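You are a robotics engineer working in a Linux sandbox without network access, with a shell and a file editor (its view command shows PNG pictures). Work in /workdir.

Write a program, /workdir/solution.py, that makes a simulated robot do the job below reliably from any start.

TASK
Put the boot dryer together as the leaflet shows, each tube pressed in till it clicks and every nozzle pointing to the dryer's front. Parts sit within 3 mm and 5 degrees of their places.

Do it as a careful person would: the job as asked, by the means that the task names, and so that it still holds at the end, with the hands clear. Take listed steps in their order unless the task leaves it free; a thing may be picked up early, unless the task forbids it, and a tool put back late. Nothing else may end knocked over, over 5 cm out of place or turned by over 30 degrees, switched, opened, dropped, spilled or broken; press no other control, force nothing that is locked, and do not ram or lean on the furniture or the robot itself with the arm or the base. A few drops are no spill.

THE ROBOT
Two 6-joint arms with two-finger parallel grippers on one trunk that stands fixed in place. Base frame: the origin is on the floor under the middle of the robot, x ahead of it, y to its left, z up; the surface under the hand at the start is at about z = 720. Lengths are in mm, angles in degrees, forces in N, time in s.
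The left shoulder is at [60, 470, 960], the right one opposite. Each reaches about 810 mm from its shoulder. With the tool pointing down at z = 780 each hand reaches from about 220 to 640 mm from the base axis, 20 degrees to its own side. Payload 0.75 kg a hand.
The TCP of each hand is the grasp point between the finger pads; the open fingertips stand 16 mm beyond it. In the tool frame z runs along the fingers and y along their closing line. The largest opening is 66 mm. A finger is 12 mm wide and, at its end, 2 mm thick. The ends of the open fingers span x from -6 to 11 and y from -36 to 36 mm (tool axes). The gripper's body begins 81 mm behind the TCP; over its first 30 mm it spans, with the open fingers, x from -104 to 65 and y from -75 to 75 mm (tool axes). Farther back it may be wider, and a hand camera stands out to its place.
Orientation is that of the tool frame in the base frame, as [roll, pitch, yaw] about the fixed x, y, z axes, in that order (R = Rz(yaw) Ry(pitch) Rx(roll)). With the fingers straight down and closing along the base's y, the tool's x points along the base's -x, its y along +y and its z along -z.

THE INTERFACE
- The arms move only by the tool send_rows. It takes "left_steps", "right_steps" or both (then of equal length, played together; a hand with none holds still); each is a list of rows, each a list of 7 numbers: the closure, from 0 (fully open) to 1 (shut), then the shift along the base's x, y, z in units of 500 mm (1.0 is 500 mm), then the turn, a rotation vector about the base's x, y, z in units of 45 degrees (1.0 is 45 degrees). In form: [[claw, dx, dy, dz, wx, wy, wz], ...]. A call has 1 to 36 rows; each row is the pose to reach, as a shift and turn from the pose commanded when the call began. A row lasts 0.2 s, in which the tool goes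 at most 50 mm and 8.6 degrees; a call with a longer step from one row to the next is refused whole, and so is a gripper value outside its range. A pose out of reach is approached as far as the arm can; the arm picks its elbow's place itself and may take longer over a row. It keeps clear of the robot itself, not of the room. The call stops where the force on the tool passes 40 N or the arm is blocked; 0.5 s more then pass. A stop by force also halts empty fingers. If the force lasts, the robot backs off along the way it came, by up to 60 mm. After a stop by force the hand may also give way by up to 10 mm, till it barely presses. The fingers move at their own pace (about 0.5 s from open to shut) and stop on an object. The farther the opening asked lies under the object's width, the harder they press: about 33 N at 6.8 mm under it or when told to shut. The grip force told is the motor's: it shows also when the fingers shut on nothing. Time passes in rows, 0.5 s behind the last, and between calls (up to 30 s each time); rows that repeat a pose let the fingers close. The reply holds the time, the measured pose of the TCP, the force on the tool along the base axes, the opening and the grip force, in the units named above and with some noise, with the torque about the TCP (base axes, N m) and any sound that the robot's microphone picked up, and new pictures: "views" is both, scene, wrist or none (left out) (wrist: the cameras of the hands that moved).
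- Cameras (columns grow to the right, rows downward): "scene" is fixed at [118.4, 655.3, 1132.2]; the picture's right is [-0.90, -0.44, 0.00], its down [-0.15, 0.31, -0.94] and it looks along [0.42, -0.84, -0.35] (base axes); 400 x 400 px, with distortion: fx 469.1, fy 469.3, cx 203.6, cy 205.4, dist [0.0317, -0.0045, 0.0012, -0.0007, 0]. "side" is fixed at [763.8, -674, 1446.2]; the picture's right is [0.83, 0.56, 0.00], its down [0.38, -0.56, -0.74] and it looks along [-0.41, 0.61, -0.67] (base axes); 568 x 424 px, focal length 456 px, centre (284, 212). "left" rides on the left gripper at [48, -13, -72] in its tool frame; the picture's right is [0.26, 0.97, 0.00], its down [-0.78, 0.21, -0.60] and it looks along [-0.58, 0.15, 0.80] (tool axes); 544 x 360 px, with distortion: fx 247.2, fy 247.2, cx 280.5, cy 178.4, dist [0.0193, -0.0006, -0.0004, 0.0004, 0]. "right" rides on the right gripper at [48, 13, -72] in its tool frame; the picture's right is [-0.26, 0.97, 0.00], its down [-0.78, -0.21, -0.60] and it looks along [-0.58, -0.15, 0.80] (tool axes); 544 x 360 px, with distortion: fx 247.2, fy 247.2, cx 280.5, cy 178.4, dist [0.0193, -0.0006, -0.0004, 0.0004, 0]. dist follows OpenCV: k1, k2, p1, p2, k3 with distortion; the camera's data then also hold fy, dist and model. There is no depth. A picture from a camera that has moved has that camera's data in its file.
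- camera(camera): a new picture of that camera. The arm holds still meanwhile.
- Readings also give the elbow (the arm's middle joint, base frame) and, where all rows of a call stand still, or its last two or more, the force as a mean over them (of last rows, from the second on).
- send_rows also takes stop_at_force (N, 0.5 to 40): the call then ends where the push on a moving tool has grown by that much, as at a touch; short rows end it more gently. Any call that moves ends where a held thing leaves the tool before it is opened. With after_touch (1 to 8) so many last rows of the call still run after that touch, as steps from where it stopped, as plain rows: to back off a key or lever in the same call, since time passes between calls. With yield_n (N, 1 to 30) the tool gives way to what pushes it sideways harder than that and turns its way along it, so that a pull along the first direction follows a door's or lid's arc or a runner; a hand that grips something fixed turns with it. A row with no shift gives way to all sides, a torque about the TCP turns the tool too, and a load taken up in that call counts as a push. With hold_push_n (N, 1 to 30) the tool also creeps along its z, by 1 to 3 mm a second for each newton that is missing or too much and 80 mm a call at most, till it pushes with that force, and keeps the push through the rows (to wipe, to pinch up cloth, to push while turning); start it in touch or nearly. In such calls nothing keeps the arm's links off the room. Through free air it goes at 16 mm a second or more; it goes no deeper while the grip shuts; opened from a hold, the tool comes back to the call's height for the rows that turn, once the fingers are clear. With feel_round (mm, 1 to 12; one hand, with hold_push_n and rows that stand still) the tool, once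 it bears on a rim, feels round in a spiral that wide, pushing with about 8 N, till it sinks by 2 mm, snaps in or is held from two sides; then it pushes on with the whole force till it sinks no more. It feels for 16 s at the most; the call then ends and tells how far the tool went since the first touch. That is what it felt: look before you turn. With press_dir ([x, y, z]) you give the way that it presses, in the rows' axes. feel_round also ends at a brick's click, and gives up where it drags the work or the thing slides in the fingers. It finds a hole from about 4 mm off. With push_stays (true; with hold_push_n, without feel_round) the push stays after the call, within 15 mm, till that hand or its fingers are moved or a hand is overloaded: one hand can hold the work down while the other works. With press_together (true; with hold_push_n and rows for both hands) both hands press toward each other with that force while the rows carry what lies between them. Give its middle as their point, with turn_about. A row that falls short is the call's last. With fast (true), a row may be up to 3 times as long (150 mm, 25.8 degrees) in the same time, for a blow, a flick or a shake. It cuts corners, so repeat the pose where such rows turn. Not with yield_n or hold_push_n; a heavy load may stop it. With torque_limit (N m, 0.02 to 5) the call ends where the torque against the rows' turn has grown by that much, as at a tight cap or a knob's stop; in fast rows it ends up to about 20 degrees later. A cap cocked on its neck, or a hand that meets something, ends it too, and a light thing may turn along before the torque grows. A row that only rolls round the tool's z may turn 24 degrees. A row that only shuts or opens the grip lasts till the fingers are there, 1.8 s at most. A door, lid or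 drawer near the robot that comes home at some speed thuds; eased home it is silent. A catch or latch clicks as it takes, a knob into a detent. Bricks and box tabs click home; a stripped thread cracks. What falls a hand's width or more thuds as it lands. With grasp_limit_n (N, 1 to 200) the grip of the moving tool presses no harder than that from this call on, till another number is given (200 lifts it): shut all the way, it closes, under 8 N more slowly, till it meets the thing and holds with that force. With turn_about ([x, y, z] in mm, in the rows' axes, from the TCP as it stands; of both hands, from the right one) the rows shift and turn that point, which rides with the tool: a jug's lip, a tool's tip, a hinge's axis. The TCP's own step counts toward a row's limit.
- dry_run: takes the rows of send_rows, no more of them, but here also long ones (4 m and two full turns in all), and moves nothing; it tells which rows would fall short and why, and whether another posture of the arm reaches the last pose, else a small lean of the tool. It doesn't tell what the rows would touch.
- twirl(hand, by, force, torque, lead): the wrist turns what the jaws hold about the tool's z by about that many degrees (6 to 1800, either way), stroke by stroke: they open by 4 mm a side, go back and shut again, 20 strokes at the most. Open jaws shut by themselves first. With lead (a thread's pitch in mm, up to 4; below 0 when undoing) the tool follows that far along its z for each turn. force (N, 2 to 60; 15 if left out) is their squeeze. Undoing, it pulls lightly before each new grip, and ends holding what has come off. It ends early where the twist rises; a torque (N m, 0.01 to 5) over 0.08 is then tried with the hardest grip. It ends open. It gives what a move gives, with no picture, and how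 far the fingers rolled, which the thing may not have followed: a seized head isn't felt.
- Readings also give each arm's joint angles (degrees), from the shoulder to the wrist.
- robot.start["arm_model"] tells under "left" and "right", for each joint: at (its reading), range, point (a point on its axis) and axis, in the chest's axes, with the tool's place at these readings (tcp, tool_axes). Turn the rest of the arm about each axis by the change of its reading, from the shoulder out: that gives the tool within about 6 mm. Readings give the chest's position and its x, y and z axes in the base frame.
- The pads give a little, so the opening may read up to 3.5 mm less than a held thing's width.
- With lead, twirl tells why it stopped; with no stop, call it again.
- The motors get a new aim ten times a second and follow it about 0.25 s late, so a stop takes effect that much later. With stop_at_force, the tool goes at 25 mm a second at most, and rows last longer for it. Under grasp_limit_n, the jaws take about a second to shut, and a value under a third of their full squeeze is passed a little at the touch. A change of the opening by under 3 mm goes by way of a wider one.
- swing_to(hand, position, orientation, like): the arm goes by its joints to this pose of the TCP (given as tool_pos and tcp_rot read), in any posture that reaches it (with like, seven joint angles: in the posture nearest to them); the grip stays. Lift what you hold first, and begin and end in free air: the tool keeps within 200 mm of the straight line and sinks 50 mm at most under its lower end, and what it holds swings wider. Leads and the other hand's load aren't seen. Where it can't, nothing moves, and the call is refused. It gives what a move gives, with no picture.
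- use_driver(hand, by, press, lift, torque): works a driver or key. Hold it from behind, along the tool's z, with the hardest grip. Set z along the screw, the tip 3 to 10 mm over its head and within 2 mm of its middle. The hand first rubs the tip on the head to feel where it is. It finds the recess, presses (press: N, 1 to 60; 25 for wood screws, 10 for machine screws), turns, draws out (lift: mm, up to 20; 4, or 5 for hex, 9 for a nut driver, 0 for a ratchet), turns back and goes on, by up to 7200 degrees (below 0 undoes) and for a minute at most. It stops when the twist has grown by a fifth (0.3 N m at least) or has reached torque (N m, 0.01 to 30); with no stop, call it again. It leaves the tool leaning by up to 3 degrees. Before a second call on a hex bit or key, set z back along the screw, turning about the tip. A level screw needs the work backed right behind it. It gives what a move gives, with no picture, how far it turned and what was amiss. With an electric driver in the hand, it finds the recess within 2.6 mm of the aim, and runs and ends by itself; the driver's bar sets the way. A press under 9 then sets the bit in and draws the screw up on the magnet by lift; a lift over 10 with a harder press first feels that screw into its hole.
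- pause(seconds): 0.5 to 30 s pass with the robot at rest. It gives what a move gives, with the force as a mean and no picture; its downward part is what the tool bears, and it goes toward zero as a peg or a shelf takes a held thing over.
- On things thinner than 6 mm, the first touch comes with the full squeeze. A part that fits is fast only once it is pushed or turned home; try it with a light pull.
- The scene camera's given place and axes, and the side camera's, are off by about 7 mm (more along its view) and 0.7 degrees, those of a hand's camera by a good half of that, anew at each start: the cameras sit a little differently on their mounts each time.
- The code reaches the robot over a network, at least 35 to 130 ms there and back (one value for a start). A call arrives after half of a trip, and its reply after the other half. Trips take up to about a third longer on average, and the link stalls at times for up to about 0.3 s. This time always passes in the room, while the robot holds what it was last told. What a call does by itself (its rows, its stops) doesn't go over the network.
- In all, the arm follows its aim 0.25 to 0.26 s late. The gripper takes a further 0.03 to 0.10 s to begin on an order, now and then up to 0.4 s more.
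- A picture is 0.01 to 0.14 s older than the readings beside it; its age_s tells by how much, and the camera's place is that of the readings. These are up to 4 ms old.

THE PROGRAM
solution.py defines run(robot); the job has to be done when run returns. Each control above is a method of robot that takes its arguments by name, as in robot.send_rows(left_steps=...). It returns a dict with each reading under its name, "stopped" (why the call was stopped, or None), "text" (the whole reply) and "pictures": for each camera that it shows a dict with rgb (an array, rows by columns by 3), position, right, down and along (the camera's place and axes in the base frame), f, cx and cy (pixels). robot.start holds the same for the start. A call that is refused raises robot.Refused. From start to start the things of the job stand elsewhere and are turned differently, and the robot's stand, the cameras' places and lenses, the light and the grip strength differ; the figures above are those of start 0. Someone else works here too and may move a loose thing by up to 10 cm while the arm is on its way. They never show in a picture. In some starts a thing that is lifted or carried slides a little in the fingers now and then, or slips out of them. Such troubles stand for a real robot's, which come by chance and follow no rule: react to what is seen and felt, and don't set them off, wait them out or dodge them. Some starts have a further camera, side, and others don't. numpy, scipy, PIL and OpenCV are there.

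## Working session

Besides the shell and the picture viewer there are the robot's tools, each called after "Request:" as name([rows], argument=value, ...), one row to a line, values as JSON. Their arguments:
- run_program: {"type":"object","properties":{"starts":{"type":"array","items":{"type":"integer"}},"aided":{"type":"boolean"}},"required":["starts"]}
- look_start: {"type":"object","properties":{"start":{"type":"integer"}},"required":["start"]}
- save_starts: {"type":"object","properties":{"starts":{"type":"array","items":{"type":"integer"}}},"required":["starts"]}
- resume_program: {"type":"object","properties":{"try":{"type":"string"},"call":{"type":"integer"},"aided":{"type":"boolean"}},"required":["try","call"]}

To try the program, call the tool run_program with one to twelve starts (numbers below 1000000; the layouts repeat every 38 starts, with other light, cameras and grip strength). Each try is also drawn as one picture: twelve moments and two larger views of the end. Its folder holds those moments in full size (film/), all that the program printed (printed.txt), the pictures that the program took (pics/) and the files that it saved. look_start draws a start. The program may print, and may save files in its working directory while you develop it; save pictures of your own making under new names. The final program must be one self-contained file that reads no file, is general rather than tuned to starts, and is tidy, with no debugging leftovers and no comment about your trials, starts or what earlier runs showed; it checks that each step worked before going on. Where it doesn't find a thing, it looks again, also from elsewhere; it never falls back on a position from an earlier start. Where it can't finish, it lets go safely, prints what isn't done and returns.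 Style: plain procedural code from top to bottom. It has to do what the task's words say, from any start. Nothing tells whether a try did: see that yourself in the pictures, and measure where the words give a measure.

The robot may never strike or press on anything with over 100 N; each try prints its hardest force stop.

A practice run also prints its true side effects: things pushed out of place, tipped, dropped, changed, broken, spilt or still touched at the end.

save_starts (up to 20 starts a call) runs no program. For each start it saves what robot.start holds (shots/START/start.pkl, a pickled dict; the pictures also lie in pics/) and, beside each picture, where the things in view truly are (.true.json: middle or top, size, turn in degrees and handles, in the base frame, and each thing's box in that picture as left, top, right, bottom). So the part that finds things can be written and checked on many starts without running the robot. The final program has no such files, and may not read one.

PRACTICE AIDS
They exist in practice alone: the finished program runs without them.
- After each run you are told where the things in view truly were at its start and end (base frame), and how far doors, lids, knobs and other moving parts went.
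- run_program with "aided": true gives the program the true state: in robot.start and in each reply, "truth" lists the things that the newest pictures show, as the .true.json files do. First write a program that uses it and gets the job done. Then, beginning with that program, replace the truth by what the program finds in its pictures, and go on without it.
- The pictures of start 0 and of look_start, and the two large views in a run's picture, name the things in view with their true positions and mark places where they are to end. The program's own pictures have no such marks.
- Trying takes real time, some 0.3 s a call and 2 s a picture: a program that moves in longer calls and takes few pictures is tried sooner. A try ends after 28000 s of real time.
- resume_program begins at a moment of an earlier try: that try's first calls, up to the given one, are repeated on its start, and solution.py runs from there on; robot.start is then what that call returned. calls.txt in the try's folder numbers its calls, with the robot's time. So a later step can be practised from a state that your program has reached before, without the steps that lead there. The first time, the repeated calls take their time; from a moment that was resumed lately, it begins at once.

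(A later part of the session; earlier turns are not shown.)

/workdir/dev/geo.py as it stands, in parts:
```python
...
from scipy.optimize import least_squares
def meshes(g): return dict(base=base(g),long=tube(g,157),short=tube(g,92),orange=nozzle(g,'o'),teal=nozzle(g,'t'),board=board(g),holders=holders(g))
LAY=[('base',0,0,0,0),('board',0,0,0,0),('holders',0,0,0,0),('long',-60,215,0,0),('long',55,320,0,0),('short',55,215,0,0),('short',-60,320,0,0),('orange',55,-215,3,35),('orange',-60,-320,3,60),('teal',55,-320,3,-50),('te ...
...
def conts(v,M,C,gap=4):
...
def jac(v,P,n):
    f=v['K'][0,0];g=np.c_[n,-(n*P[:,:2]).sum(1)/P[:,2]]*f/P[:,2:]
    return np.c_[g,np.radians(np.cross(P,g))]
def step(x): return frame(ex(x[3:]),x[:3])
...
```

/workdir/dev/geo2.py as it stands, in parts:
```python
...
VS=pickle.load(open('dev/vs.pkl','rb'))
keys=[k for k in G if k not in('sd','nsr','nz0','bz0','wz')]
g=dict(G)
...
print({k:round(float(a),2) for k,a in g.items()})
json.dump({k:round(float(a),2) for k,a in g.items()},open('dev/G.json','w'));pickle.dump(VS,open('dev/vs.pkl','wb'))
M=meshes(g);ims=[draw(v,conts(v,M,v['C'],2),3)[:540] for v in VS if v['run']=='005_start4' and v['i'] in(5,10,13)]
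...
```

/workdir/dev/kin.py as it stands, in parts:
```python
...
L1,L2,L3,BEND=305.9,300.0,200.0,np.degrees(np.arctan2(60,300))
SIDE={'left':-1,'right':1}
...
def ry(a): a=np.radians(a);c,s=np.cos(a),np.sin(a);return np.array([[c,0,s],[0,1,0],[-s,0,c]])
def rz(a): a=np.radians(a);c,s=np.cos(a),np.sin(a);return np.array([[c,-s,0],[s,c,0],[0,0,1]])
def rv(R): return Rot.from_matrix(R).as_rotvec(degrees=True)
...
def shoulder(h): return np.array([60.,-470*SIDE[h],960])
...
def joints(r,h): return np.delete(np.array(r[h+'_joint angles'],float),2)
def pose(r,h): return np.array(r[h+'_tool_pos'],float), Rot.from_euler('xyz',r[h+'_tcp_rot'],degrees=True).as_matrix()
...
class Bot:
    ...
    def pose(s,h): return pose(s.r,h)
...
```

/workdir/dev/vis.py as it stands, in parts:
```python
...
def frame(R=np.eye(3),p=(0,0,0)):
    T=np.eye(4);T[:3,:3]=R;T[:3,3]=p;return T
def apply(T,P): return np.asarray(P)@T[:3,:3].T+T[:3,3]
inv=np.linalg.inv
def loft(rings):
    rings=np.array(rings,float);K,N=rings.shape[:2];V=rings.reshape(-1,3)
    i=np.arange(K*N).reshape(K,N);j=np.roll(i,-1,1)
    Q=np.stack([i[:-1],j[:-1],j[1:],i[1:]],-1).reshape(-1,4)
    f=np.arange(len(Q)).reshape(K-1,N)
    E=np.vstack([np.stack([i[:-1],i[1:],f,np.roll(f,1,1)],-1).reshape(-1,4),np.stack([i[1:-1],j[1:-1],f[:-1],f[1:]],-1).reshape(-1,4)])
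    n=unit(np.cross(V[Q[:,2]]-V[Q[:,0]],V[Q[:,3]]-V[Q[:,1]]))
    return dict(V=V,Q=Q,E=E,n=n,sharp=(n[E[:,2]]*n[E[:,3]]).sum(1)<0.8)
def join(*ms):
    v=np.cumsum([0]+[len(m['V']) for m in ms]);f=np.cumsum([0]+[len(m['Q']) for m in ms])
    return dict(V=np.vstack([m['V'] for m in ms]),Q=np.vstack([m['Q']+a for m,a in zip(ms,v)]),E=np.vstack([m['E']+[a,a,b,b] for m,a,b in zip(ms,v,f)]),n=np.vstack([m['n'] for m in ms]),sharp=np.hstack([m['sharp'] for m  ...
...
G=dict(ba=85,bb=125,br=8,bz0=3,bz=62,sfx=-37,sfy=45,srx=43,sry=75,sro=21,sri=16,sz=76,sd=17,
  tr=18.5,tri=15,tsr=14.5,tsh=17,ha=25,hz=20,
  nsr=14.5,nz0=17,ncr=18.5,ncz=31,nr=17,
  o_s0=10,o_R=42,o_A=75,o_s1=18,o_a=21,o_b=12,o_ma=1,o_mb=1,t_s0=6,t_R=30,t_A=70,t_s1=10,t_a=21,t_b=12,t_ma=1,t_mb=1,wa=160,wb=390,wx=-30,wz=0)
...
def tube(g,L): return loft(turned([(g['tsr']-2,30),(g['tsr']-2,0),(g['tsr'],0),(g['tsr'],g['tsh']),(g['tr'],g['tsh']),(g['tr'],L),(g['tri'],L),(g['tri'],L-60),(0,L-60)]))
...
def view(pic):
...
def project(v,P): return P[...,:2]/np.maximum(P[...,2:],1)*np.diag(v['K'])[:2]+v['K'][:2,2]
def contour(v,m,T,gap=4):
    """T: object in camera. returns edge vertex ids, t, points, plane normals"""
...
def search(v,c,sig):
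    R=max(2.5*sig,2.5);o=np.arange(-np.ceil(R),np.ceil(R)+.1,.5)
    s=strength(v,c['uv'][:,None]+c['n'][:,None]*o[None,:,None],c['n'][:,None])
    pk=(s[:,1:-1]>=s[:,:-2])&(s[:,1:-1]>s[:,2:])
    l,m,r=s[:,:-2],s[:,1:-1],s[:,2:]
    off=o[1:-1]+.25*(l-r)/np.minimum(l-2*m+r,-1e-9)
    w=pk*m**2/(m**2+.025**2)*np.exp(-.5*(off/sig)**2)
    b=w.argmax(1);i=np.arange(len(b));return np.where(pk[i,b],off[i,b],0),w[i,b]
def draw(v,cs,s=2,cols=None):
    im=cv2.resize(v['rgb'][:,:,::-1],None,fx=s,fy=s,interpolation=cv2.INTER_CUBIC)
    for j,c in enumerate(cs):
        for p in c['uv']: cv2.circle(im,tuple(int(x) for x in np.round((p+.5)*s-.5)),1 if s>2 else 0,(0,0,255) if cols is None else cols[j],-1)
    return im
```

View /workdir/v/b.png

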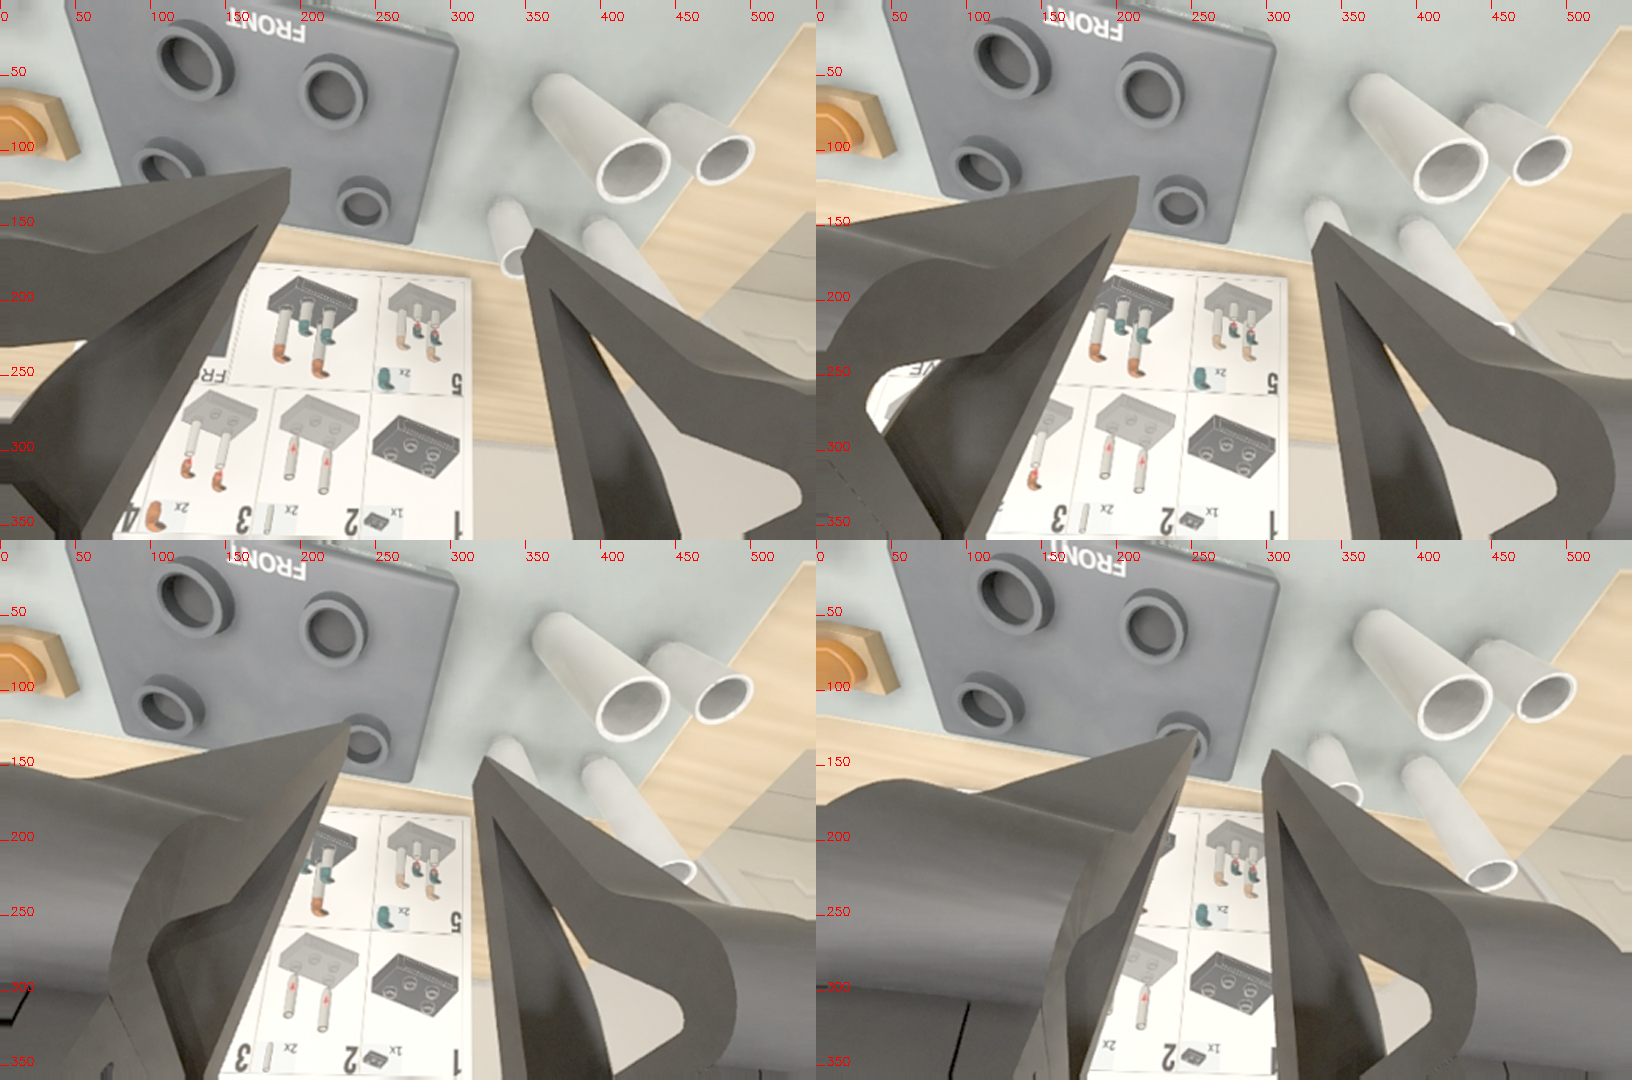

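```bash
cd /workdir; python3 - <<'E'
import pickle,cv2,numpy as np,sys
sys.path.insert(0,'dev')
from vis import *
from scipy.optimize import least_squares
L=pickle.load(open(f'/workdir/runs/005_start4/log.pkl','rb'))
v=view(L[66]['r']['pictures']['left']);p,R=pose(L[66]['r'],'left');X=inv(frame(R,p))@v['T'];print(np.round(X,3))
W=[66,49.9,36,19.9]
def tri(s,pts):
    f=lambda P:np.concatenate([project(v,apply(inv(X),P+[0,s*w/2,0]))-q for w,q in zip(W,pts) if q is not None])
    r=least_squares(f,np.zeros(3));print(np.round(r.x,1),np.round(np.abs(r.fun).max(),1))
tri(1,[(357,153),(339,149),(323.5,145),(304,140)])
tri(1,[(347,171),(330,168),(315,164),(297,160)])
tri(1,[(366,193),(346,188),(329,184),(309,180)])
tri(1,[(454,288),(422,283),(393,278),(356,273)])
tri(1,[(470,247),(438,241),(407,235),(368,228)])
tri(1,[None,(532,315),(490,308),(440,300)])
tri(-1,[(193,112),(215,117),(233,121),(255,126)])
tri(-1,[(193,135),(215,140),(232,143),None])
tri(-1,[(70,168),(122,178),(165,186),(213,195)])
E
```

```text
[[  0.255  -0.776  -0.577  47.884]
 [  0.967   0.205   0.152 -12.924]
 [ -0.     -0.597   0.802 -72.056]
 [  0.      0.      0.      1.   ]]
[ 5.  -1.8 16.4] 0.4
[-5.2 -1.5 17.3] 0.5
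[-2.6  1.2  0.8] 0.7
[  8.1   3.6 -43.3] 0.7
[ 17.5   2.7 -39.7] 1.0
[ 21.9   5.8 -55.5] 0.7
[ 6.3 -2.3 15.6] 0.5
[-2.5 -1.3 14.2] 0.6
[ 17.3  -7.3 -38.7] 0.4
```

```bash
cd /workdir; cat > dev/fing.py <<'E'
from geo import *
import json
F=dict(z0=16,xa=5.5,xb=-5.5,t0=2,xa1=17.5,xb1=-17.5,ya1=4,yb1=4,t1=14)
def fingers(f,w,full=False):
    ms=[]
    for s in(1,-1):
        R=[[(f['xa'],0,f['z0']),(f['xb'],0,f['z0']),(f['xb'],f['t0'],f['z0']),(f['xa'],f['t0'],f['z0'])],
           [(f['xa1'],f['ya1'],-40),(f['xb1'],f['yb1'],-40),(f['xb1'],f['t1'],-40),(f['xa1'],f['t1'],-40)]]
        R=np.array(R,float);R=np.concatenate([R[:1].mean(1,keepdims=True)*.999+.001*R[:1],R]);R=(R+[0,w/2,0])*[1,s,1]
        ms.append(loft(R if s>0 else R[:,::-1]))
    return join(*ms)
def sil(v,m,T):
    c=contour(v,m,T,3);k=c['sil']&~v['rim'][c['uv'][:,1].astype(int),c['uv'][:,0].astype(int)];return {a:b[k] for a,b in c.items()}
def rough(v,m,T):
    c=sil(v,m,T);g=cv2.GaussianBlur(np.log(v['rgb'].mean(2)+20).astype(np.float32),(0,0),1.5)
    D=np.stack(np.meshgrid(*[np.arange(-8,8.1,1.)]*2,np.arange(-12,12.1,1.5)),-1).reshape(-1,3);uv=project(v,c['P'][::2]+D[:,None])
    s=lambda o:cv2.remap(g,(uv+o*c['n'][::2]).astype(np.float32),None,cv2.INTER_LINEAR,borderMode=cv2.BORDER_REPLICATE)
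    sc=np.clip(s(2.5)-s(-2.5),-.5,.5).sum(1);return frame(p=D[sc.argmax()])@T
if __name__=='__main__':
    VS=[]
    for s in range(38):
        d=pickle.load(open(f'shots/{s}/start.pkl','rb'))
        for h in SIDE:
            v=view(d['pictures'][h]);v['X0']=inv(v['T'])@frame(*pose(d,h)[::-1]);v['w']=d[h+'_grip_width'];v['h']=h;v['s']=s;VS.append(v)
    for v in VS: v['X']=rough(v,fingers(F,v['w']),v['X0'])
    keys=list(F)[1:];f=dict(F)
    for sig in [6,5,4,3,3,2,2,1.5,1.5,1,1,1]:
        H=np.eye(len(keys))*1.;b=np.zeros(len(keys));keep=[];qs=[]
        for v in VS:
            m=fingers(f,v['w']);dV=np.stack([(fingers({**f,k:f[k]+.01},v['w'])['V']-m['V'])/.01 for k in keys],-1)
            c=sil(v,m,v['X']);d,w=search(v,c,sig);J=jac(v,c['P'],c['n'])
            dP=v['X'][:3,:3]@(dV[c['i'][:,0]]*(1-c['t'])[:,None,None]+dV[c['i'][:,1]]*c['t'][:,None,None]);Jg=np.einsum('pi,pik->pk',J[:,:3],dP)
            D=v['X']@inv(v['X0']);e=np.r_[D[:3,3],rv(D[:3,:3])];Pr=np.diag(1/np.array([2.5,2.5,3.5,.3,.3,.3])**2)*10
            Hc=np.linalg.inv(J.T@(J*w[:,None])+Pr);Hcg=J.T@(Jg*w[:,None]);bc=J.T@(w*d)-Pr@e
            H+=Jg.T@(Jg*w[:,None])-Hcg.T@Hc@Hcg;b+=Jg.T@(w*d)-Hcg.T@Hc@bc;keep.append((Hc,Hcg,bc));qs.append(w.mean());v['e']=e;v['q']=w.mean()
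        x=np.linalg.solve(H,b)
        for k,a in zip(keys,x): f[k]+=a
        for v,(Hc,Hcg,bc) in zip(VS,keep): v['X']=step(Hc@(bc-Hcg@x))@v['X']
        print(sig,round(np.mean(qs),3),{k:round(float(a),2) for k,a in f.items()})
    for h in SIDE:
        E=np.array([v['e'] for v in VS if v['h']==h]);print(h,E.mean(0).round(2),E.std(0).round(2),np.abs(E).max(0).round(1),np.round([v['q'] for v in VS if v['h']==h],2))
    json.dump(f,open('dev/F.json','w'))
    ims=[draw(v,[sil(v,fingers(f,v['w']),v['X'])],1.5) for v in VS[8:10]]
    L=pickle.load(open(f'/workdir/runs/005_start4/log.pkl','rb'))
    for i in(68,69):
        v=view(L[i]['r']['pictures']['left']);ims.append(draw(v,[sil(v,fingers(f,L[i]['r']['left_grip_width']),VS[8]['X'])],1.5))
    cv2.imwrite('v/a.png',np.vstack([np.hstack(ims[:2]),np.hstack(ims[2:])]))
E
python3 dev/fing.py
```

```text
6 0.825 {'z0': 16.0, 'xa': 7.96, 'xb': -1.52, 't0': 1.18, 'xa1': 19.96, 'xb1': -19.28, 'ya1': 4.0, 'yb1': 4.72, 't1': 20.16}
5 0.924 {'z0': 16.0, 'xa': 7.89, 'xb': -1.78, 't0': 1.61, 'xa1': 19.23, 'xb1': -21.17, 'ya1': 4.0, 'yb1': 5.17, 't1': 24.94}
4 0.955 {'z0': 16.0, 'xa': 7.79, 'xb': -1.87, 't0': 1.87, 'xa1': 19.02, 'xb1': -21.46, 'ya1': 4.0, 'yb1': 5.24, 't1': 26.09}
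3 0.955 {'z0': 16.0, 'xa': 7.79, 'xb': -1.88, 't0': 1.87, 'xa1': 19.01, 'xb1': -21.51, 'ya1': 4.0, 'yb1': 5.25, 't1': 26.16}
3 0.955 {'z0': 16.0, 'xa': 7.8, 'xb': -1.88, 't0': 1.84, 'xa1': 19.03, 'xb1': -21.5, 'ya1': 4.0, 'yb1': 5.24, 't1': 26.09}
2 0.945 {'z0': 16.0, 'xa': 7.78, 'xb': -1.88, 't0': 1.89, 'xa1': 19.01, 'xb1': -21.52, 'ya1': 4.0, 'yb1': 5.25, 't1': 26.14}
2 0.945 {'z0': 16.0, 'xa': 7.79, 'xb': -1.88, 't0': 1.86, 'xa1': 19.02, 'xb1': -21.52, 'ya1': 4.0, 'yb1': 5.25, 't1': 26.11}
1.5 0.934 {'z0': 16.0, 'xa': 7.77, 'xb': -1.88, 't0': 1.9, 'xa1': 19.01, 'xb1': -21.54, 'ya1': 4.0, 'yb1': 5.26, 't1': 26.16}
1.5 0.934 {'z0': 16.0, 'xa': 7.78, 'xb': -1.88, 't0': 1.89, 'xa1': 19.01, 'xb1': -21.54, 'ya1': 4.0, 'yb1': 5.26, 't1': 26.14}
1 0.907 {'z0': 16.0, 'xa': 7.76, 'xb': -1.88, 't0': 1.93, 'xa1': 18.98, 'xb1': -21.57, 'ya1': 4.0, 'yb1': 5.27, 't1': 26.26}
1 0.906 {'z0': 16.0, 'xa': 7.76, 'xb': -1.88, 't0': 1.94, 'xa1': 18.98, 'xb1': -21.57, 'ya1': 4.0, 'yb1': 5.28, 't1': 26.27}
1 0.905 {'z0': 16.0, 'xa': 7.76, 'xb': -1.88, 't0': 1.96, 'xa1': 18.97, 'xb1': -21.56, 'ya1': 4.0, 'yb1': 5.27, 't1': 26.3}
left [-0.29  0.04 -0.53 -0.01 -0.01  0.03] [2.54 2.02 4.81 0.1  0.09 0.23] [ 5.8  4.3 10.5  0.2  0.2  0.7] [0.91 0.93 0.94 0.85 0.92 0.96 0.96 0.61 0.93 0.9  0.91 0.92 0.93 0.91
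 0.96 0.9  0.9  0.96 0.97 0.95 0.87 0.95 0.9  0.9  0.91 0.88 0.94 0.94
 0.93 0.93 0.88 0.9  0.9  0.96 0.86 0.91 0.92 0.87]
right [ 0.03  0.21 -0.4  -0.02  0.01 -0.09] [1.97 1.69 4.95 0.1  0.09 0.2 ] [ 5.8  4.  13.9  0.2  0.3  0.6] [0.8  0.86 0.9  0.89 0.88 0.93 0.87 0.93 0.92 0.92 0.88 0.88 0.93 0.87
 0.89 0.9  0.92 0.91 0.93 0.89 0.88 0.92 0.97 0.89 0.88 0.89 0.92 0.92
 0.92 0.92 0.9  0.89 0.87 0.93 0.9  0.88 0.9  0.9 ]
```

View /workdir/v/a.png

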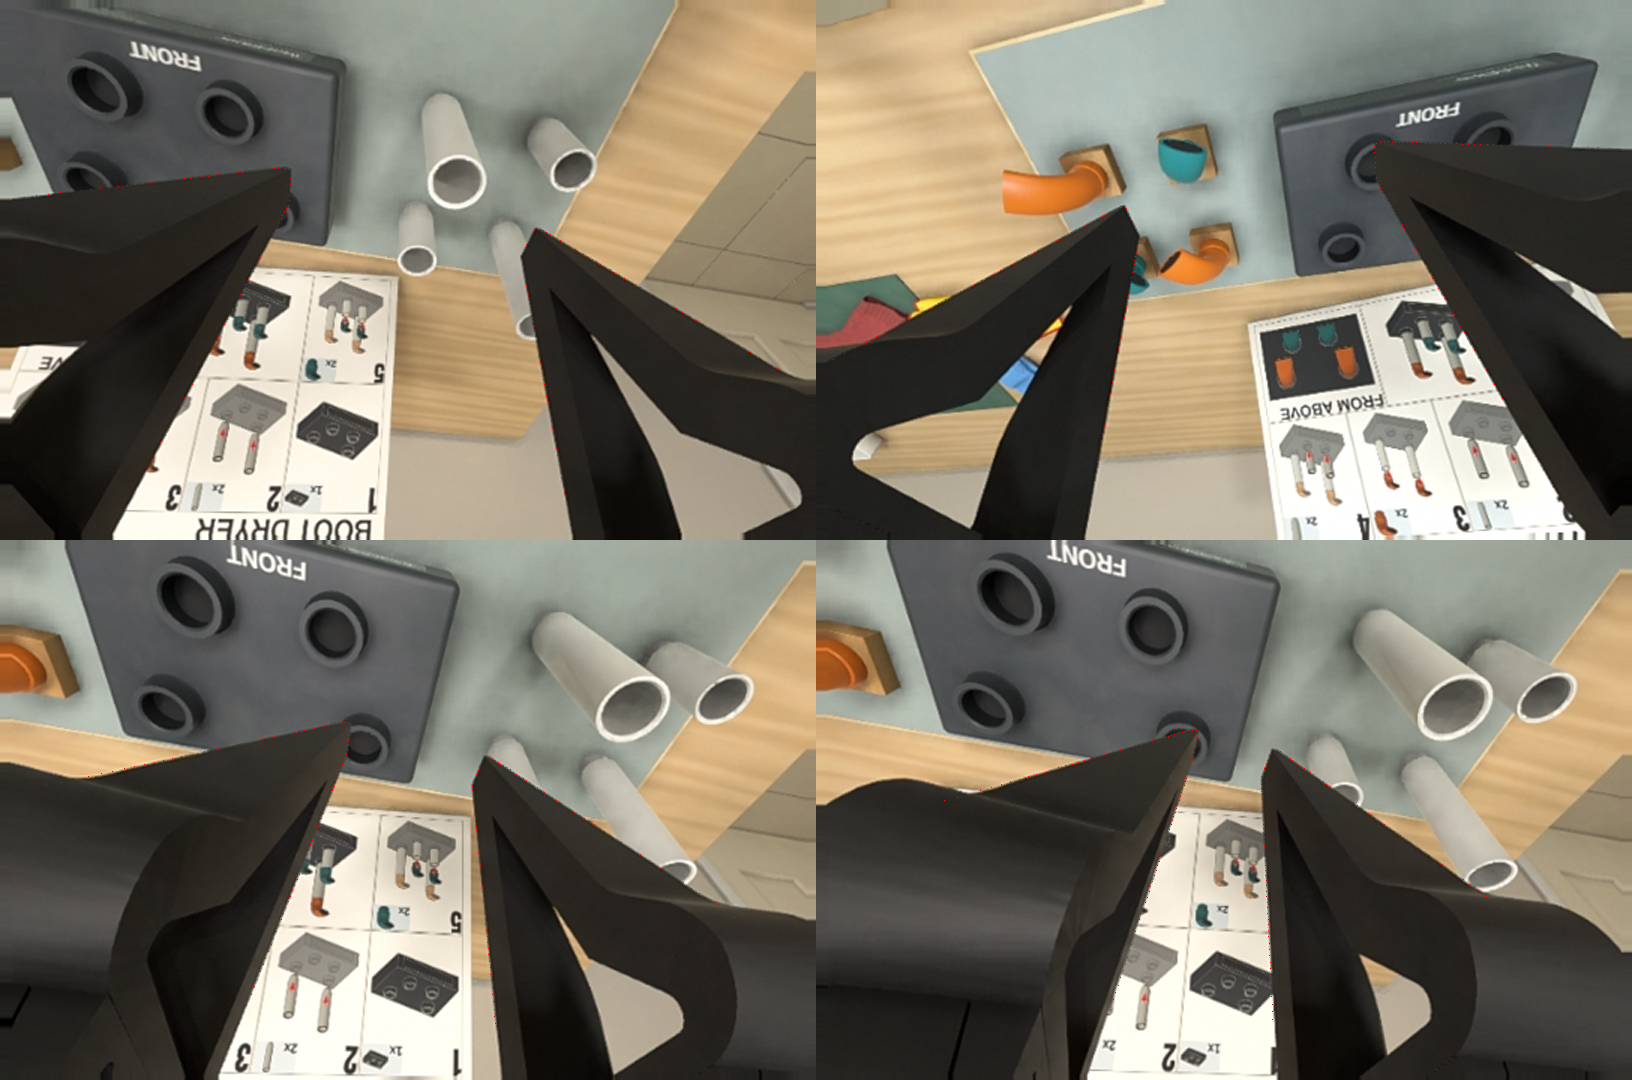

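```bash
cd /workdir; cat > dev/kerr.py <<'E'
from fing import *
f=json.load(open('dev/F.json'))
VS=pickle.load(open('dev/vs.pkl','rb'))
def chain(h,q):
    s=SIDE[h]; A=rz(s*q[0]); F=A@ry(q[1]+q[2]); F2=F@rz(s*q[3]);F3=F2@ry(q[4]);R=F3@rz(s*q[5])
    S=shoulder(h);E=S+L1*(A@ry(q[1]+BEND))[:,2];W=E+L2*F[:,2]
    ax=np.array([[0,0,s],A[:,1],A[:,1],s*F[:,2],F2[:,1],s*R[:,2]]);pt=np.array([S,S,E,W,W,W]);return ax,pt,R,W+L3*R[:,2]
def grav(h,q):
    ax,pt,R,p=chain(h,q);S,E,W=pt[0],pt[2],pt[3]
    ms=[(1,(S+E)/2,.8),(2,(E+W)/2,.9),(5,p-R[:,2]*110-R[:,0]*10,.9)]
    return np.array([sum(m*np.cross(c-pt[j],[0,0,-.00981])@ax[j] for k,c,m in ms if j<=k) for j in range(6)])
for run,b in [('005_start4',(470,20,731)),('005_start9',(420,-30,731))]:
  L=pickle.load(open(f'/workdir/runs/{run}/log.pkl','rb'))
  for h in SIDE:
    d=L[0]['r'];v=view(d['pictures'][h]);X0=inv(v['T'])@frame(*pose(d,h)[::-1]);m=fingers(f,66);X=rough(v,m,X0)
    for sig in(5,3,2,1,1):
        c=sil(v,m,X);dd,w=search(v,c,sig);J=jac(v,c['P'],c['n']);D=X@inv(X0);e=np.r_[D[:3,3],rv(D[:3,:3])];Pr=np.diag(1/np.array([2.5,2.5,5,.3,.3,.3])**2)*10
        X=step(np.linalg.solve(J.T@(J*w[:,None])+Pr,J.T@(w*dd)-Pr@e))@X
    rows=[];ys=[];print(run,h,'mount',e.round(1))
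    for v in VS:
        if v['run']!=run or v['h']!=h or v['i']==8: continue
        T=v['C']@X;y=np.r_[T[:3,3]-v['tool'][:3,3],rv(T[:3,:3]@v['tool'][:3,:3].T)];ax,pt,R,p=chain(h,v['j'])
        J=np.vstack([np.radians(np.cross(ax,p-pt)).T,ax.T]);dq=np.sign(v['j']-joints(L[v['i']-1]['r'],h));g=grav(h,v['j'])
        I=np.eye(6);Tl=np.kron(np.eye(2),R)
        rows.append(dict(off=J,grav=J*g,back=J*dq,gsign=J*np.tanh(g/.05),base=np.c_[I[:,:3],np.vstack([np.radians(np.cross(np.eye(3),p-pt[0])).T,np.eye(3)])],tool=Tl));ys.append(y)
    y=np.concatenate(ys);wt=np.tile([1,1,1,4,4,4],len(ys))
    for ks in [['off'],['off','base'],['off','grav'],['off','tool'],['off','base','tool'],['off','grav','base','tool'],['off','back','base','tool'],['off','gsign','base','tool']]:
        A=np.vstack([np.hstack([r[k] for k in ks]) for r in rows]);Aw=A*wt[:,None];x=np.linalg.solve(Aw.T@Aw+np.eye(A.shape[1])*.05,Aw.T@(y*wt));r=(y-A@x).reshape(-1,6)
        print('  ',ks,r.std(0).round(2),x.round(1) if len(ks)<4 or 'grav' in ks else '')
E
python3 dev/kerr.py
```

```text
005_start4 left mount [-2.6  0.9  1.2  0.  -0.1 -0.1]
   ['off'] [1.25 0.81 0.83 0.16 0.14 0.12] [ 1.4 -0.3  0.6 -2.6 -1.4 -0.9]
   ['off', 'base'] [0.39 0.24 0.27 0.11 0.07 0.07] [ 0.4  0.3 -0.7 -2.3 -0.8 -1.4 -5.8 -1.  -1.6  0.2 -0.2 -0.4]
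   ['off', 'grav'] [0.91 0.64 0.77 0.23 0.12 0.12] [ 1.4 -1.5  1.3 -2.6 -1.4 -0.9  0.   0.2 -0.2  0.9 -0.5  0.1]
   ['off', 'tool'] [0.33 0.62 0.34 0.11 0.07 0.07] [ 1.2 -0.3  0.1 -2.4 -0.9 -0.6  1.8 -1.3  2.2 -0.3 -0.2  0.6]
   ['off', 'base', 'tool'] [0.3  0.23 0.15 0.05 0.07 0.07] [ 0.4  0.2 -0.6 -2.4 -0.8 -0.7 -4.5 -1.   0.1  0.1  0.  -0.4  0.8 -0.5
  0.7 -0.1 -0.2  0.7]
   ['off', 'grav', 'base', 'tool'] [0.3  0.23 0.11 0.05 0.07 0.06] [ 0.5  0.  -0.1 -2.3 -0.8 -0.7  0.   0.  -0.1  1.   0.1 -0.  -4.2 -0.8
  0.1  0.1 -0.  -0.5  0.5 -0.5  0.9 -0.1 -0.3  0.7]
   ['off', 'back', 'base', 'tool'] [0.3  0.23 0.14 0.06 0.06 0.06] 
   ['off', 'gsign', 'base', 'tool'] [0.31 0.24 0.14 0.05 0.06 0.06] 
005_start4 right mount [ 2.8 -4.  -1.1  0.2 -0.  -0. ]
   ['off'] [0.31 0.63 0.44 0.17 0.17 0.06] [-0.1  0.5 -0.7 -0.5  1.1 -2.7]
   ['off', 'base'] [0.22 0.28 0.34 0.17 0.16 0.05] [ 0.1  0.1  0.1 -0.6  0.9 -2.5  3.3  0.2 -0.8  0.2 -0.1  0.1]
   ['off', 'grav'] [0.32 0.59 0.31 0.16 0.15 0.06] [-0.1  1.  -1.  -0.5  1.1 -2.7  0.  -0.1  0.1 -1.6  0.   0.4]
   ['off', 'tool'] [0.39 0.35 0.5  0.06 0.09 0.03] [-0.   0.6 -0.7 -0.6  1.1 -1.3 -0.1 -0.4 -1.1 -0.1 -0.2 -1.3]
   ['off', 'base', 'tool'] [0.19 0.22 0.3  0.07 0.08 0.03] [ 0.1 -0.   0.1 -0.5  0.9 -1.3  3.3  0.7 -0.  -0.  -0.   0.1  0.2 -0.1
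  0.2 -0.1 -0.2 -1.3]
   ['off', 'grav', 'base', 'tool'] [0.19 0.22 0.27 0.07 0.06 0.03] [ 0.   0.3 -0.1 -0.5  0.9 -1.3  0.  -0.   0.   0.1  0.2  0.4  2.5  0.9
  0.8 -0.1  0.1  0.   0.1 -0.1  0.4 -0.1 -0.3 -1.3]
   ['off', 'back', 'base', 'tool'] [0.19 0.21 0.28 0.07 0.08 0.03] 
   ['off', 'gsign', 'base', 'tool'] [0.21 0.24 0.31 0.06 0.06 0.03] 
005_start9 left mount [ 1.8 -0.8  6.8  0.1  0.1 -0.3]
   ['off'] [0.64 0.92 0.7  0.05 0.08 0.04] [ 0.5 -1.1  1.5  0.  -2.6 -0.3]
   ['off', 'base'] [0.38 0.25 0.39 0.07 0.06 0.04] [ 0.1 -0.7  0.2  0.  -2.  -0.7 -5.   0.7 -1.6  0.1  0.2 -0.1]
   ['off', 'grav'] [0.4  0.73 0.55 0.1  0.08 0.05] [ 0.5 -2.1  2.5  0.  -2.6 -0.3  0.   0.1 -0.3  0.2 -0.5  0.1]
   ['off', 'tool'] [0.38 0.52 0.32 0.04 0.09 0.04] [ 0.5 -1.   1.1  0.  -2.2 -0.2  1.2 -0.6  1.6  0.  -0.2  0.2]
   ['off', 'base', 'tool'] [0.28 0.23 0.15 0.04 0.07 0.04] [ 0.1 -0.8  0.3 -0.  -1.9 -0.3 -4.  -0.  -0.1  0.2  0.4 -0.1  0.8 -0.4
  0.5  0.  -0.2  0.3]
   ['off', 'grav', 'base', 'tool'] [0.26 0.23 0.15 0.04 0.06 0.04] [ 0.1 -1.1  0.5 -0.1 -2.  -0.3  0.   0.  -0.  -0.2 -0.1  0.  -3.7 -0.2
 -0.5  0.1  0.3 -0.1  0.9 -0.3  0.5 -0.  -0.2  0.3]
   ['off', 'back', 'base', 'tool'] [0.29 0.19 0.13 0.04 0.06 0.03] 
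   ['off', 'gsign', 'base', 'tool'] [0.27 0.23 0.15 0.04 0.07 0.04] 
005_start9 right mount [ 2.6  1.1  3.5  0.   0.1 -0.2]
   ['off'] [0.78 0.73 0.59 0.23 0.18 0.1 ] [ 1.6 -0.3  0.6 -3.2 -1.4  2.7]
   ['off', 'base'] [0.4  0.26 0.31 0.12 0.15 0.08] [ 0.5  0.6 -0.2 -3.  -1.1  2.2 -4.6  1.5 -0.4  0.1 -0.5  0.5]
   ['off', 'grav'] [0.64 0.63 0.61 0.26 0.17 0.1 ] [ 1.6 -0.6  1.  -3.2 -1.4  2.7  0.   0.  -0.1  0.  -0.2 -0.4]
   ['off', 'tool'] [0.53 0.45 0.58 0.16 0.09 0.05] [ 1.5 -0.4  0.4 -3.1 -1.1  1.3  0.2  0.6  1.7  0.3 -0.1  1.3]
   ['off', 'base', 'tool'] [0.35 0.26 0.31 0.09 0.09 0.06] [ 0.5  0.1  0.  -3.  -1.2  1.1 -3.4  1.6  0.1 -0.1 -0.1  0.5  0.2  0.3
  0.5  0.2 -0.1  1.1]
   ['off', 'grav', 'base', 'tool'] [0.36 0.26 0.24 0.09 0.09 0.06] [ 0.5  0.   0.4 -2.9 -1.1  1.1  0.  -0.  -0.1  0.3  0.2 -0.3 -3.3  1.5
  0.3 -0.1 -0.1  0.5  0.1  0.3  0.9  0.2 -0.1  1.1]
   ['off', 'back', 'base', 'tool'] [0.32 0.27 0.31 0.09 0.1  0.06] 
   ['off', 'gsign', 'base', 'tool'] [0.37 0.27 0.31 0.08 0.09 0.05] 
```

```bash
cd /workdir; cat > dev/fr.py <<'E'
from kin import *
from scipy.optimize import least_squares
def chain(h,q):
    s=SIDE[h]; A=rz(s*q[0]); F=A@ry(q[1]+q[2]); F2=F@rz(s*q[3]);F3=F2@ry(q[4]);R=F3@rz(s*q[5])
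    S=shoulder(h);E=S+L1*(A@ry(q[1]+BEND))[:,2];W=E+L2*F[:,2]
    ax=np.array([[0,0,s],A[:,1],A[:,1],s*F[:,2],F2[:,1],s*R[:,2]]);pt=np.array([S,S,E,W,W,W]);return ax,pt,R,W+L3*R[:,2]
import cv2
img=np.full((4*200,6*260,3),255,np.uint8);row=0
for run in ['005_start4','005_start9']:
  L=pickle.load(open(f'/workdir/runs/{run}/log.pkl','rb'))
  for h in SIDE:
    D=[]
    for a,b in zip(L,L[1:]):
        if b['h']==h:
            r=b['r'];q=joints(r,h);ax,pt,R,p=chain(h,q);J=np.vstack([np.radians(np.cross(ax,p-pt)).T,ax.T]);pm,Rm=pose(r,h);pc,Rc=b['cmd'][h]
            tau=np.cross(ax,p-pt)@r[h+'_force']/1000+ax@r[h+'_ft_torque']
            D.append((J,np.r_[pc-pm,rv(Rc@Rm.T)],tau,Rm,q-joints(a['r'],h),b['tag']))
    wt=np.array([1,1,1,4,4,4])
    def res(x): return np.concatenate([(e-J@(x[:6]*tau+x[12:18])-np.r_[x[6:9],Rm@x[9:12]])*wt for J,e,tau,Rm,_,_ in D]+[x[12:]*.5])
    s=least_squares(res,np.zeros(18),loss='soft_l1');print(run,h,s.x.round(2),(s.fun[:-6].reshape(-1,6)/wt).std(0).round(2))
    T=np.array([d[2] for d in D]);Dq=np.array([d[4] for d in D])
    print('  tau pos',np.round([np.median(T[Dq[:,j]>.3,j]) for j in range(6)],2),'neg',np.round([np.median(T[Dq[:,j]<-.3,j]) for j in range(6)],2),'sd',np.round([np.std(T[Dq[:,j]>.3,j]) for j in range(6)],2))
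    for j in range(6):
        cv2.line(img,(j*260,row*200+100),(j*260+250,row*200+100),(200,200,200));cv2.line(img,(j*260+125,row*200),(j*260+125,row*200+195),(200,200,200))
        for d,e in zip(Dq[:,j],T[:,j]): cv2.circle(img,(int(j*260+125+np.clip(d,-3,3)*40),int(row*200+100-e/np.abs(T[:,j]).max()*90)),2,(0,0,0),-1)
    row+=1
cv2.imwrite('v/a.png',img)
E
python3 dev/fr.py
```

```text
005_start4 left [-0.05 -0.4   0.11 -0.43 -0.17 -0.88  1.61 -1.36 -5.38 -0.71  0.75  0.09
 -0.01 -1.23  0.47 -0.07 -0.6   0.13] [2.41 2.22 2.43 0.24 0.32 0.21]
  tau pos [-0.17  0.43 -2.91 -0.03  1.54  0.04] neg [ 0.37  0.81  3.27  0.03 -1.59 -0.05] sd [0.37 1.21 0.47 0.1  1.4  0.05]
005_start4 right [-0.05 -0.4   0.12 -0.69 -0.12  0.29 -1.66  0.25 -2.63  0.78  0.77  0.13
 -0.12 -0.35 -0.18 -0.1  -0.92 -0.08] [1.9  1.92 2.4  0.27 0.35 0.25]
  tau pos [-0.39  0.47 -2.6  -0.04  1.34  0.07] neg [ 0.2   0.97  3.11  0.02 -1.19 -0.06] sd [0.37 1.04 0.76 0.09 1.3  0.06]
005_start9 left [-0.11 -0.44  0.12 -0.5  -0.15 -0.43  2.43  0.09 -6.46 -0.97  0.64 -0.2
  0.21 -1.26  0.39 -0.12 -0.48  0.04] [1.97 1.74 2.06 0.26 0.36 0.23]
  tau pos [-0.28 -0.1  -2.47 -0.04  1.15  0.05] neg [ 0.26  1.11  2.69  0.02 -1.26 -0.05] sd [0.3  0.63 0.89 0.1  1.17 0.04]
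005_start9 right [-0.2  -0.36  0.01 -0.21  0.01 -0.42 -3.74 -1.02 -1.12  0.67  0.67 -0.22
 -0.23  0.23 -0.71 -0.03 -0.77  0.03] [1.88 1.69 2.13 0.23 0.25 0.19]
  tau pos [-0.28  0.13 -2.49 -0.03  0.9   0.06] neg [ 0.26  1.07  2.64  0.03 -0.96 -0.06] sd [0.28 0.94 0.54 0.09 0.89 0.03]
```

View /workdir/v/a.png

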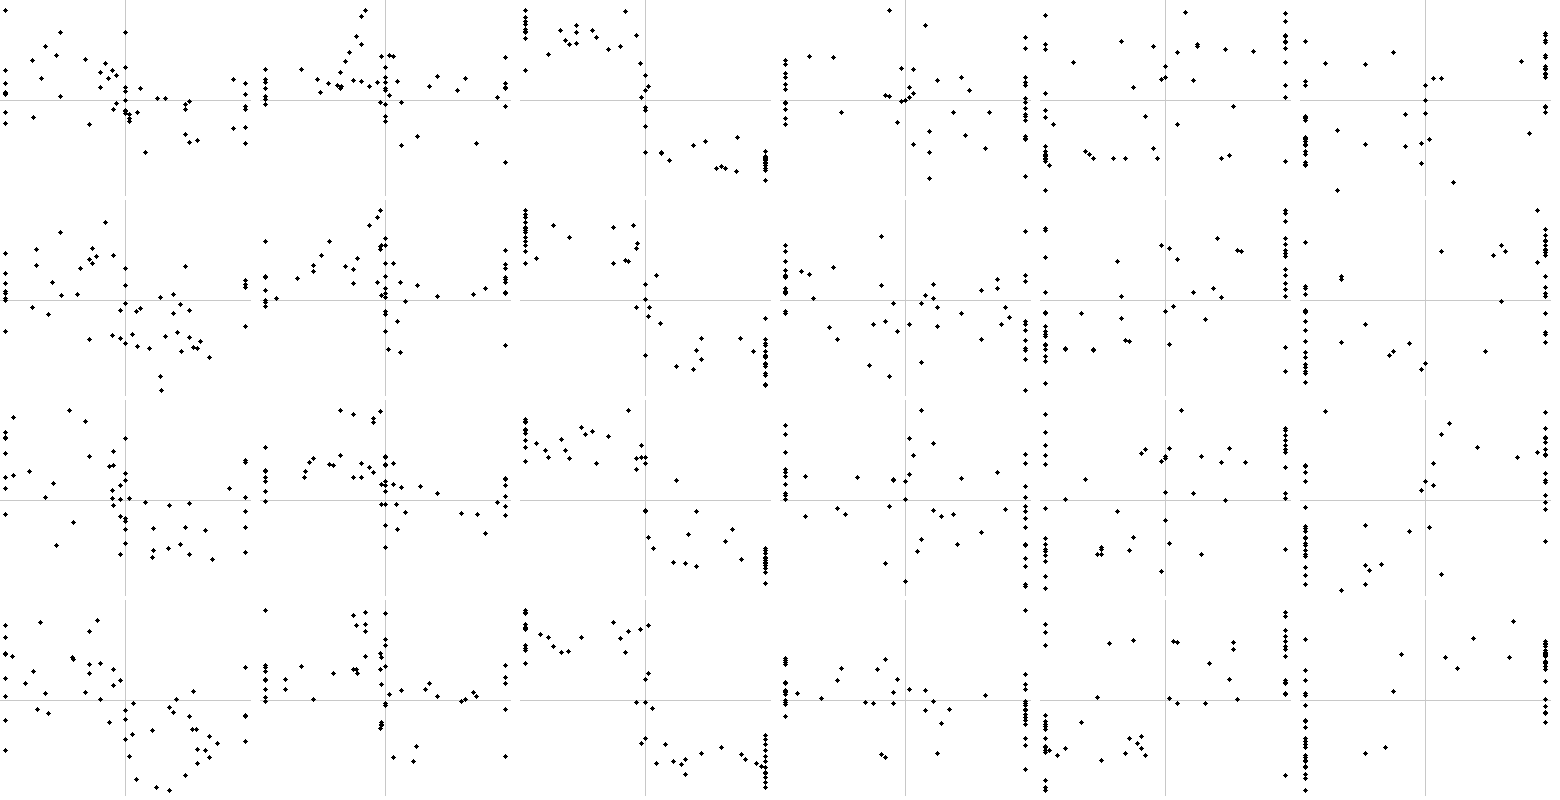

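```bash
cd /workdir; cat > dev/fr2.py <<'E'
from kin import *
from scipy.optimize import least_squares
exec(open('/workdir/dev/kerr.py').read().split("VS=pickle.load(open('dev/vs.pkl','rb'))")[1].split('for run,b')[0])
for run in ['005_start4','005_start9']:
  L=pickle.load(open(f'/workdir/runs/{run}/log.pkl','rb'))
  for h in SIDE:
    D=[]
    for a,b in zip(L,L[1:]):
        if b['h']==h and b['tag']=='fr':
            r=b['r'];q=joints(r,h);ax,pt,R,p=chain(h,q);J=np.vstack([np.radians(np.cross(ax,p-pt)).T,ax.T]);pm,Rm=pose(r,h);pc,Rc=b['cmd'][h]
            D.append((J,np.r_[pc-pm,rv(Rc@Rm.T)],grav(h,q),Rm,q-joints(a['r'],h)))
    wt=np.array([1,1,1,4,4,4])
    def res(x):
        o=[]
        for J,e,g,Rm,dq in D:
            f=np.linalg.solve(J,e-np.r_[x[6:9],Rm@x[9:12]])
            f0=np.where(np.abs(dq)>.15,np.sign(dq)*x[:6],np.clip(f,-np.abs(x[:6]),np.abs(x[:6])))
            o.append(J@(f-f0)*wt)
        return np.concatenate(o)
    s=least_squares(res,np.r_[.1,.7,.5,.2,.3,.1,np.zeros(6)],loss='soft_l1');print(run,h,s.x.round(2),(s.fun.reshape(-1,6)/wt).std(0).round(2))
    if h=='left':
        r=s.fun.reshape(-1,6)/wt
        for k in range(12): print('    ',r[k].round(1),D[k][4].round(1))
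E
python3 dev/fr2.py
```

```text
005_start4 left [ 0.12  0.7   0.49  0.12  0.2   0.16  1.47 -1.19  6.35 -0.75 -0.86  0.04] [0.96 1.03 1.09 0.17 0.2  0.2 ]
     [ 0.7 -0.4  0.6 -0.1 -0.3  0.2] [-0.5 -0.1  0.   3.3  0.3 -3. ]
     [-0.1  0.5 -0.8 -0.1 -0.1 -0. ] [ 0.8 -1.2  2.  -4.1 -1.   3.7]
     [-0.3 -0.8  1.2  0.1  0.1  0.1] [ 0.   0.  -1.3  0.1 -1.1 -0.1]
     [-0.1 -0.8  0.6 -0.1 -0.1  0.4] [ 0.1  2.3  2.3 -6.6 -8.3 -2.5]
     [ 0.3  0.5  1.9 -0.1  0.2  0.1] [-0.2 -0.6 -2.4  8.1  9.8  0.7]
     [-1.7 -1.1  0.4  0.4  0.2  0.1] [ 0.1 -0.1  0.4 -4.4 -0.3  2.4]
     [-1.  -1.6  1.   0.2  0.2 -0.1] [-1.6  1.3 -1.7  6.9  0.8 -5.6]
     [ 0.9 -1.3  1.4 -0.2 -0.1  0.2] [-0.2 -1.6  4.4  2.1 -1.3 -5. ]
     [ 1.7 -0.8  0.5  0.1 -0.2  0.4] [ 1.6 -0.5 -1.9 -5.4  0.7  9.5]
     [ 1.3 -0.1  1.5 -0.2 -0.1  0.1] [-0.6  0.  -1.7  2.   2.2 -2.2]
     [ 0.8 -1.3  1.1 -0.1  0.  -0.2] [ 0.3 -0.2  2.3  1.2 -4.2 -0.5]
     [ 0.2 -1.2  0.2 -0.   0.3 -0. ] [  0.5   4.3 -11.3 -17.7   9.6  17.6]
005_start4 right [ 0.13  0.7   0.34  0.16  0.15  0.21  2.28  1.74  6.52  0.92 -0.9   0.07] [0.9  1.21 1.19 0.18 0.16 0.18]
005_start9 left [ 0.13  0.75  0.37  0.12  0.26  0.16  0.86 -0.9   6.36 -0.93 -0.91  0.05] [1.06 0.9  1.3  0.15 0.14 0.18]
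     [ 0.6 -0.1  0.4 -0.2 -0.1 -0.2] [-0.3  0.   0.   1.9  0.  -1.4]
     [-0.  -0.5 -2.5 -0.  -0.  -0. ] [ 0.7 -1.4  2.  -3.  -0.8  2.3]
     [ 0.1 -0.8 -0.7 -0.1 -0.1  0.2] [ 0.   0.  -2.  -0.4 -0.5  0.2]
     [ 0.8 -0.7 -0.8 -0.1 -0.4  0.3] [ 0.1  2.5  2.2 -6.7 -7.  -2.5]
     [ 1.4 -0.  -0.1 -0.1 -0.1 -0.1] [-0.3 -0.8 -1.9  8.9  8.1  0.4]
     [ 0.5  0.1  0.4  0.1 -0.1 -0.2] [ 0.5 -0.1  0.2 -5.   0.1  3.4]
     [ 0.4 -0.7  0.9 -0.1  0.   0.1] [-2.   1.3 -1.3  7.8  0.1 -7.1]
     [-0.   0.1  0.2  0.1 -0.  -0.1] [ 0.  -1.3  4.4  1.4 -1.6 -3.8]
     [-0.2  0.1  0.8 -0.  -0.1  0.1] [ 1.5 -0.1 -2.4 -5.8  0.7  9.5]
     [-0.8  0.6 -1.4  0.2  0.1 -0. ] [-0.9  0.  -1.5  3.6  2.  -3.5]
     [-0.5  0.   0.4 -0.1  0.1 -0.2] [ 0.7 -0.4  2.4 -0.3 -4.   0.6]
     [-0.9  0.9  2.  -0.1  0.2  0.3] [ -0.1   4.  -11.3 -15.9   9.9  15.6]
005_start9 right [ 0.14  0.6   0.3  -0.01 -0.07 -0.02  2.18  1.37  4.97  0.85 -0.75 -0.03] [1.01 1.27 1.39 0.17 0.22 0.13]
```

```bash
cd /workdir; python3 - <<'E'
import json
s=open('dev/geo.py').read()
s=s.replace("long=tube(g,157),short=tube(g,92)","long=tube(g,g['tL']),short=tube(g,g['tS'])")
open('dev/geo.py','w').write(s)
s=open('dev/geo2.py').read().replace("('sd','nsr','nz0','bz0','wz')","('sd','nsr','wz','sch','src')");open('dev/geo2.py','w').write(s)
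g=json.load(open('dev/G.json'));g.update(tL=157,tS=92,src=16.3,sch=1.3,sri=15,sz=75.6,bz0=4);json.dump(g,open('dev/G.json','w'))
E
python3 dev/geo2.py | tail -2; python3 dev/geo2.py | tail -2; python3 - <<'E'
import sys;sys.path.insert(0,'dev')
from geo import *
VS=pickle.load(open('dev/vs.pkl','rb'));M=meshes(G)
v=[v for v in VS if v['run']=='005_start4' and v['i']==13][0];v['rgb']=np.clip(v['rgb']*2.2,0,255).astype(np.uint8)
a=draw(v,conts(v,M,v['C'],5),5)[:750,250:1850]
v=[v for v in VS if v['run']=='005_start4' and v['i']==59][0]
b=draw(v,conts(v,M,v['C'],4),5)[:650,650:2250]
cv2.imwrite('v/a.png',np.vstack([a,b]))
print({k:(m['V'].min(0).round(1),m['V'].max(0).round(1)) for k,m in M.items() if k in('orange','teal')})
E
```

```text
0.8 0.7308516417341112
{'ba': 84.78, 'bb': 124.73, 'br': 7.15, 'bz0': 5.0, 'bz': 57.13, 'sfx': -39.88, 'sfy': 44.96, 'srx': 42.14, 'sry': 74.97, 'sro': 20.97, 'sri': 15.19, 'sz': 74.9, 'sd': 17.0, 'tr': 18.63, 'tri': 15.15, 'tsr': 14.83, 'tsh': 16.73, 'ha': 24.98, 'hz': 18.45, 'nsr': 14.5, 'nz0': 16.42, 'ncr': 18.43, 'ncz': 29.56, 'nr': 16.89, 'o_s0': 2.52, 'o_R': 51.84, 'o_A': 77.48, 'o_s1': 9.96, 'o_a': 20.95, 'o_b': 6.98, 'o_ma': 0.93, 'o_mb': 0.57, 't_s0': 6.33, 't_R': 34.5, 't_A': 76.55, 't_s1': 5.85, 't_a': 20.78, 't_b': 6.48, 't_ma': 1.05, 't_mb': 0.79, 'wa': 155.58, 'wb': 385.58, 'wx': -29.85, 'wz': 0.0, 'srb': 22.9, 'src': 16.3, 'sch': 1.3, 'tL': 156.41, 'tS': 91.45}
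0.8 0.7309431728225977
{'ba': 84.77, 'bb': 124.73, 'br': 7.14, 'bz0': 5.72, 'bz': 57.13, 'sfx': -39.88, 'sfy': 44.96, 'srx': 42.13, 'sry': 74.97, 'sro': 20.96, 'sri': 15.18, 'sz': 74.89, 'sd': 17.0, 'tr': 18.63, 'tri': 15.15, 'tsr': 14.83, 'tsh': 16.73, 'ha': 24.98, 'hz': 18.44, 'nsr': 14.5, 'nz0': 16.41, 'ncr': 18.44, 'ncz': 29.55, 'nr': 16.88, 'o_s0': 2.52, 'o_R': 51.85, 'o_A': 77.51, 'o_s1': 9.93, 'o_a': 20.95, 'o_b': 6.96, 'o_ma': 0.92, 'o_mb': 0.57, 't_s0': 6.31, 't_R': 34.51, 't_A': 76.6, 't_s1': 5.82, 't_a': 20.77, 't_b': 6.49, 't_ma': 1.04, 't_mb': 0.79, 'wa': 155.58, 'wb': 385.58, 'wx': -29.85, 'wz': 0.0, 'srb': 22.9, 'src': 16.3, 'sch': 1.3, 'tL': 156.41, 'tS': 91.44}
{'orange': (array([-51.8, -20.8,   0. ]), array([18.4, 20.8, 92.6])), 'teal': (array([-33.7, -20.7,   0. ]), array([18.4, 20.7, 78.1]))}
```

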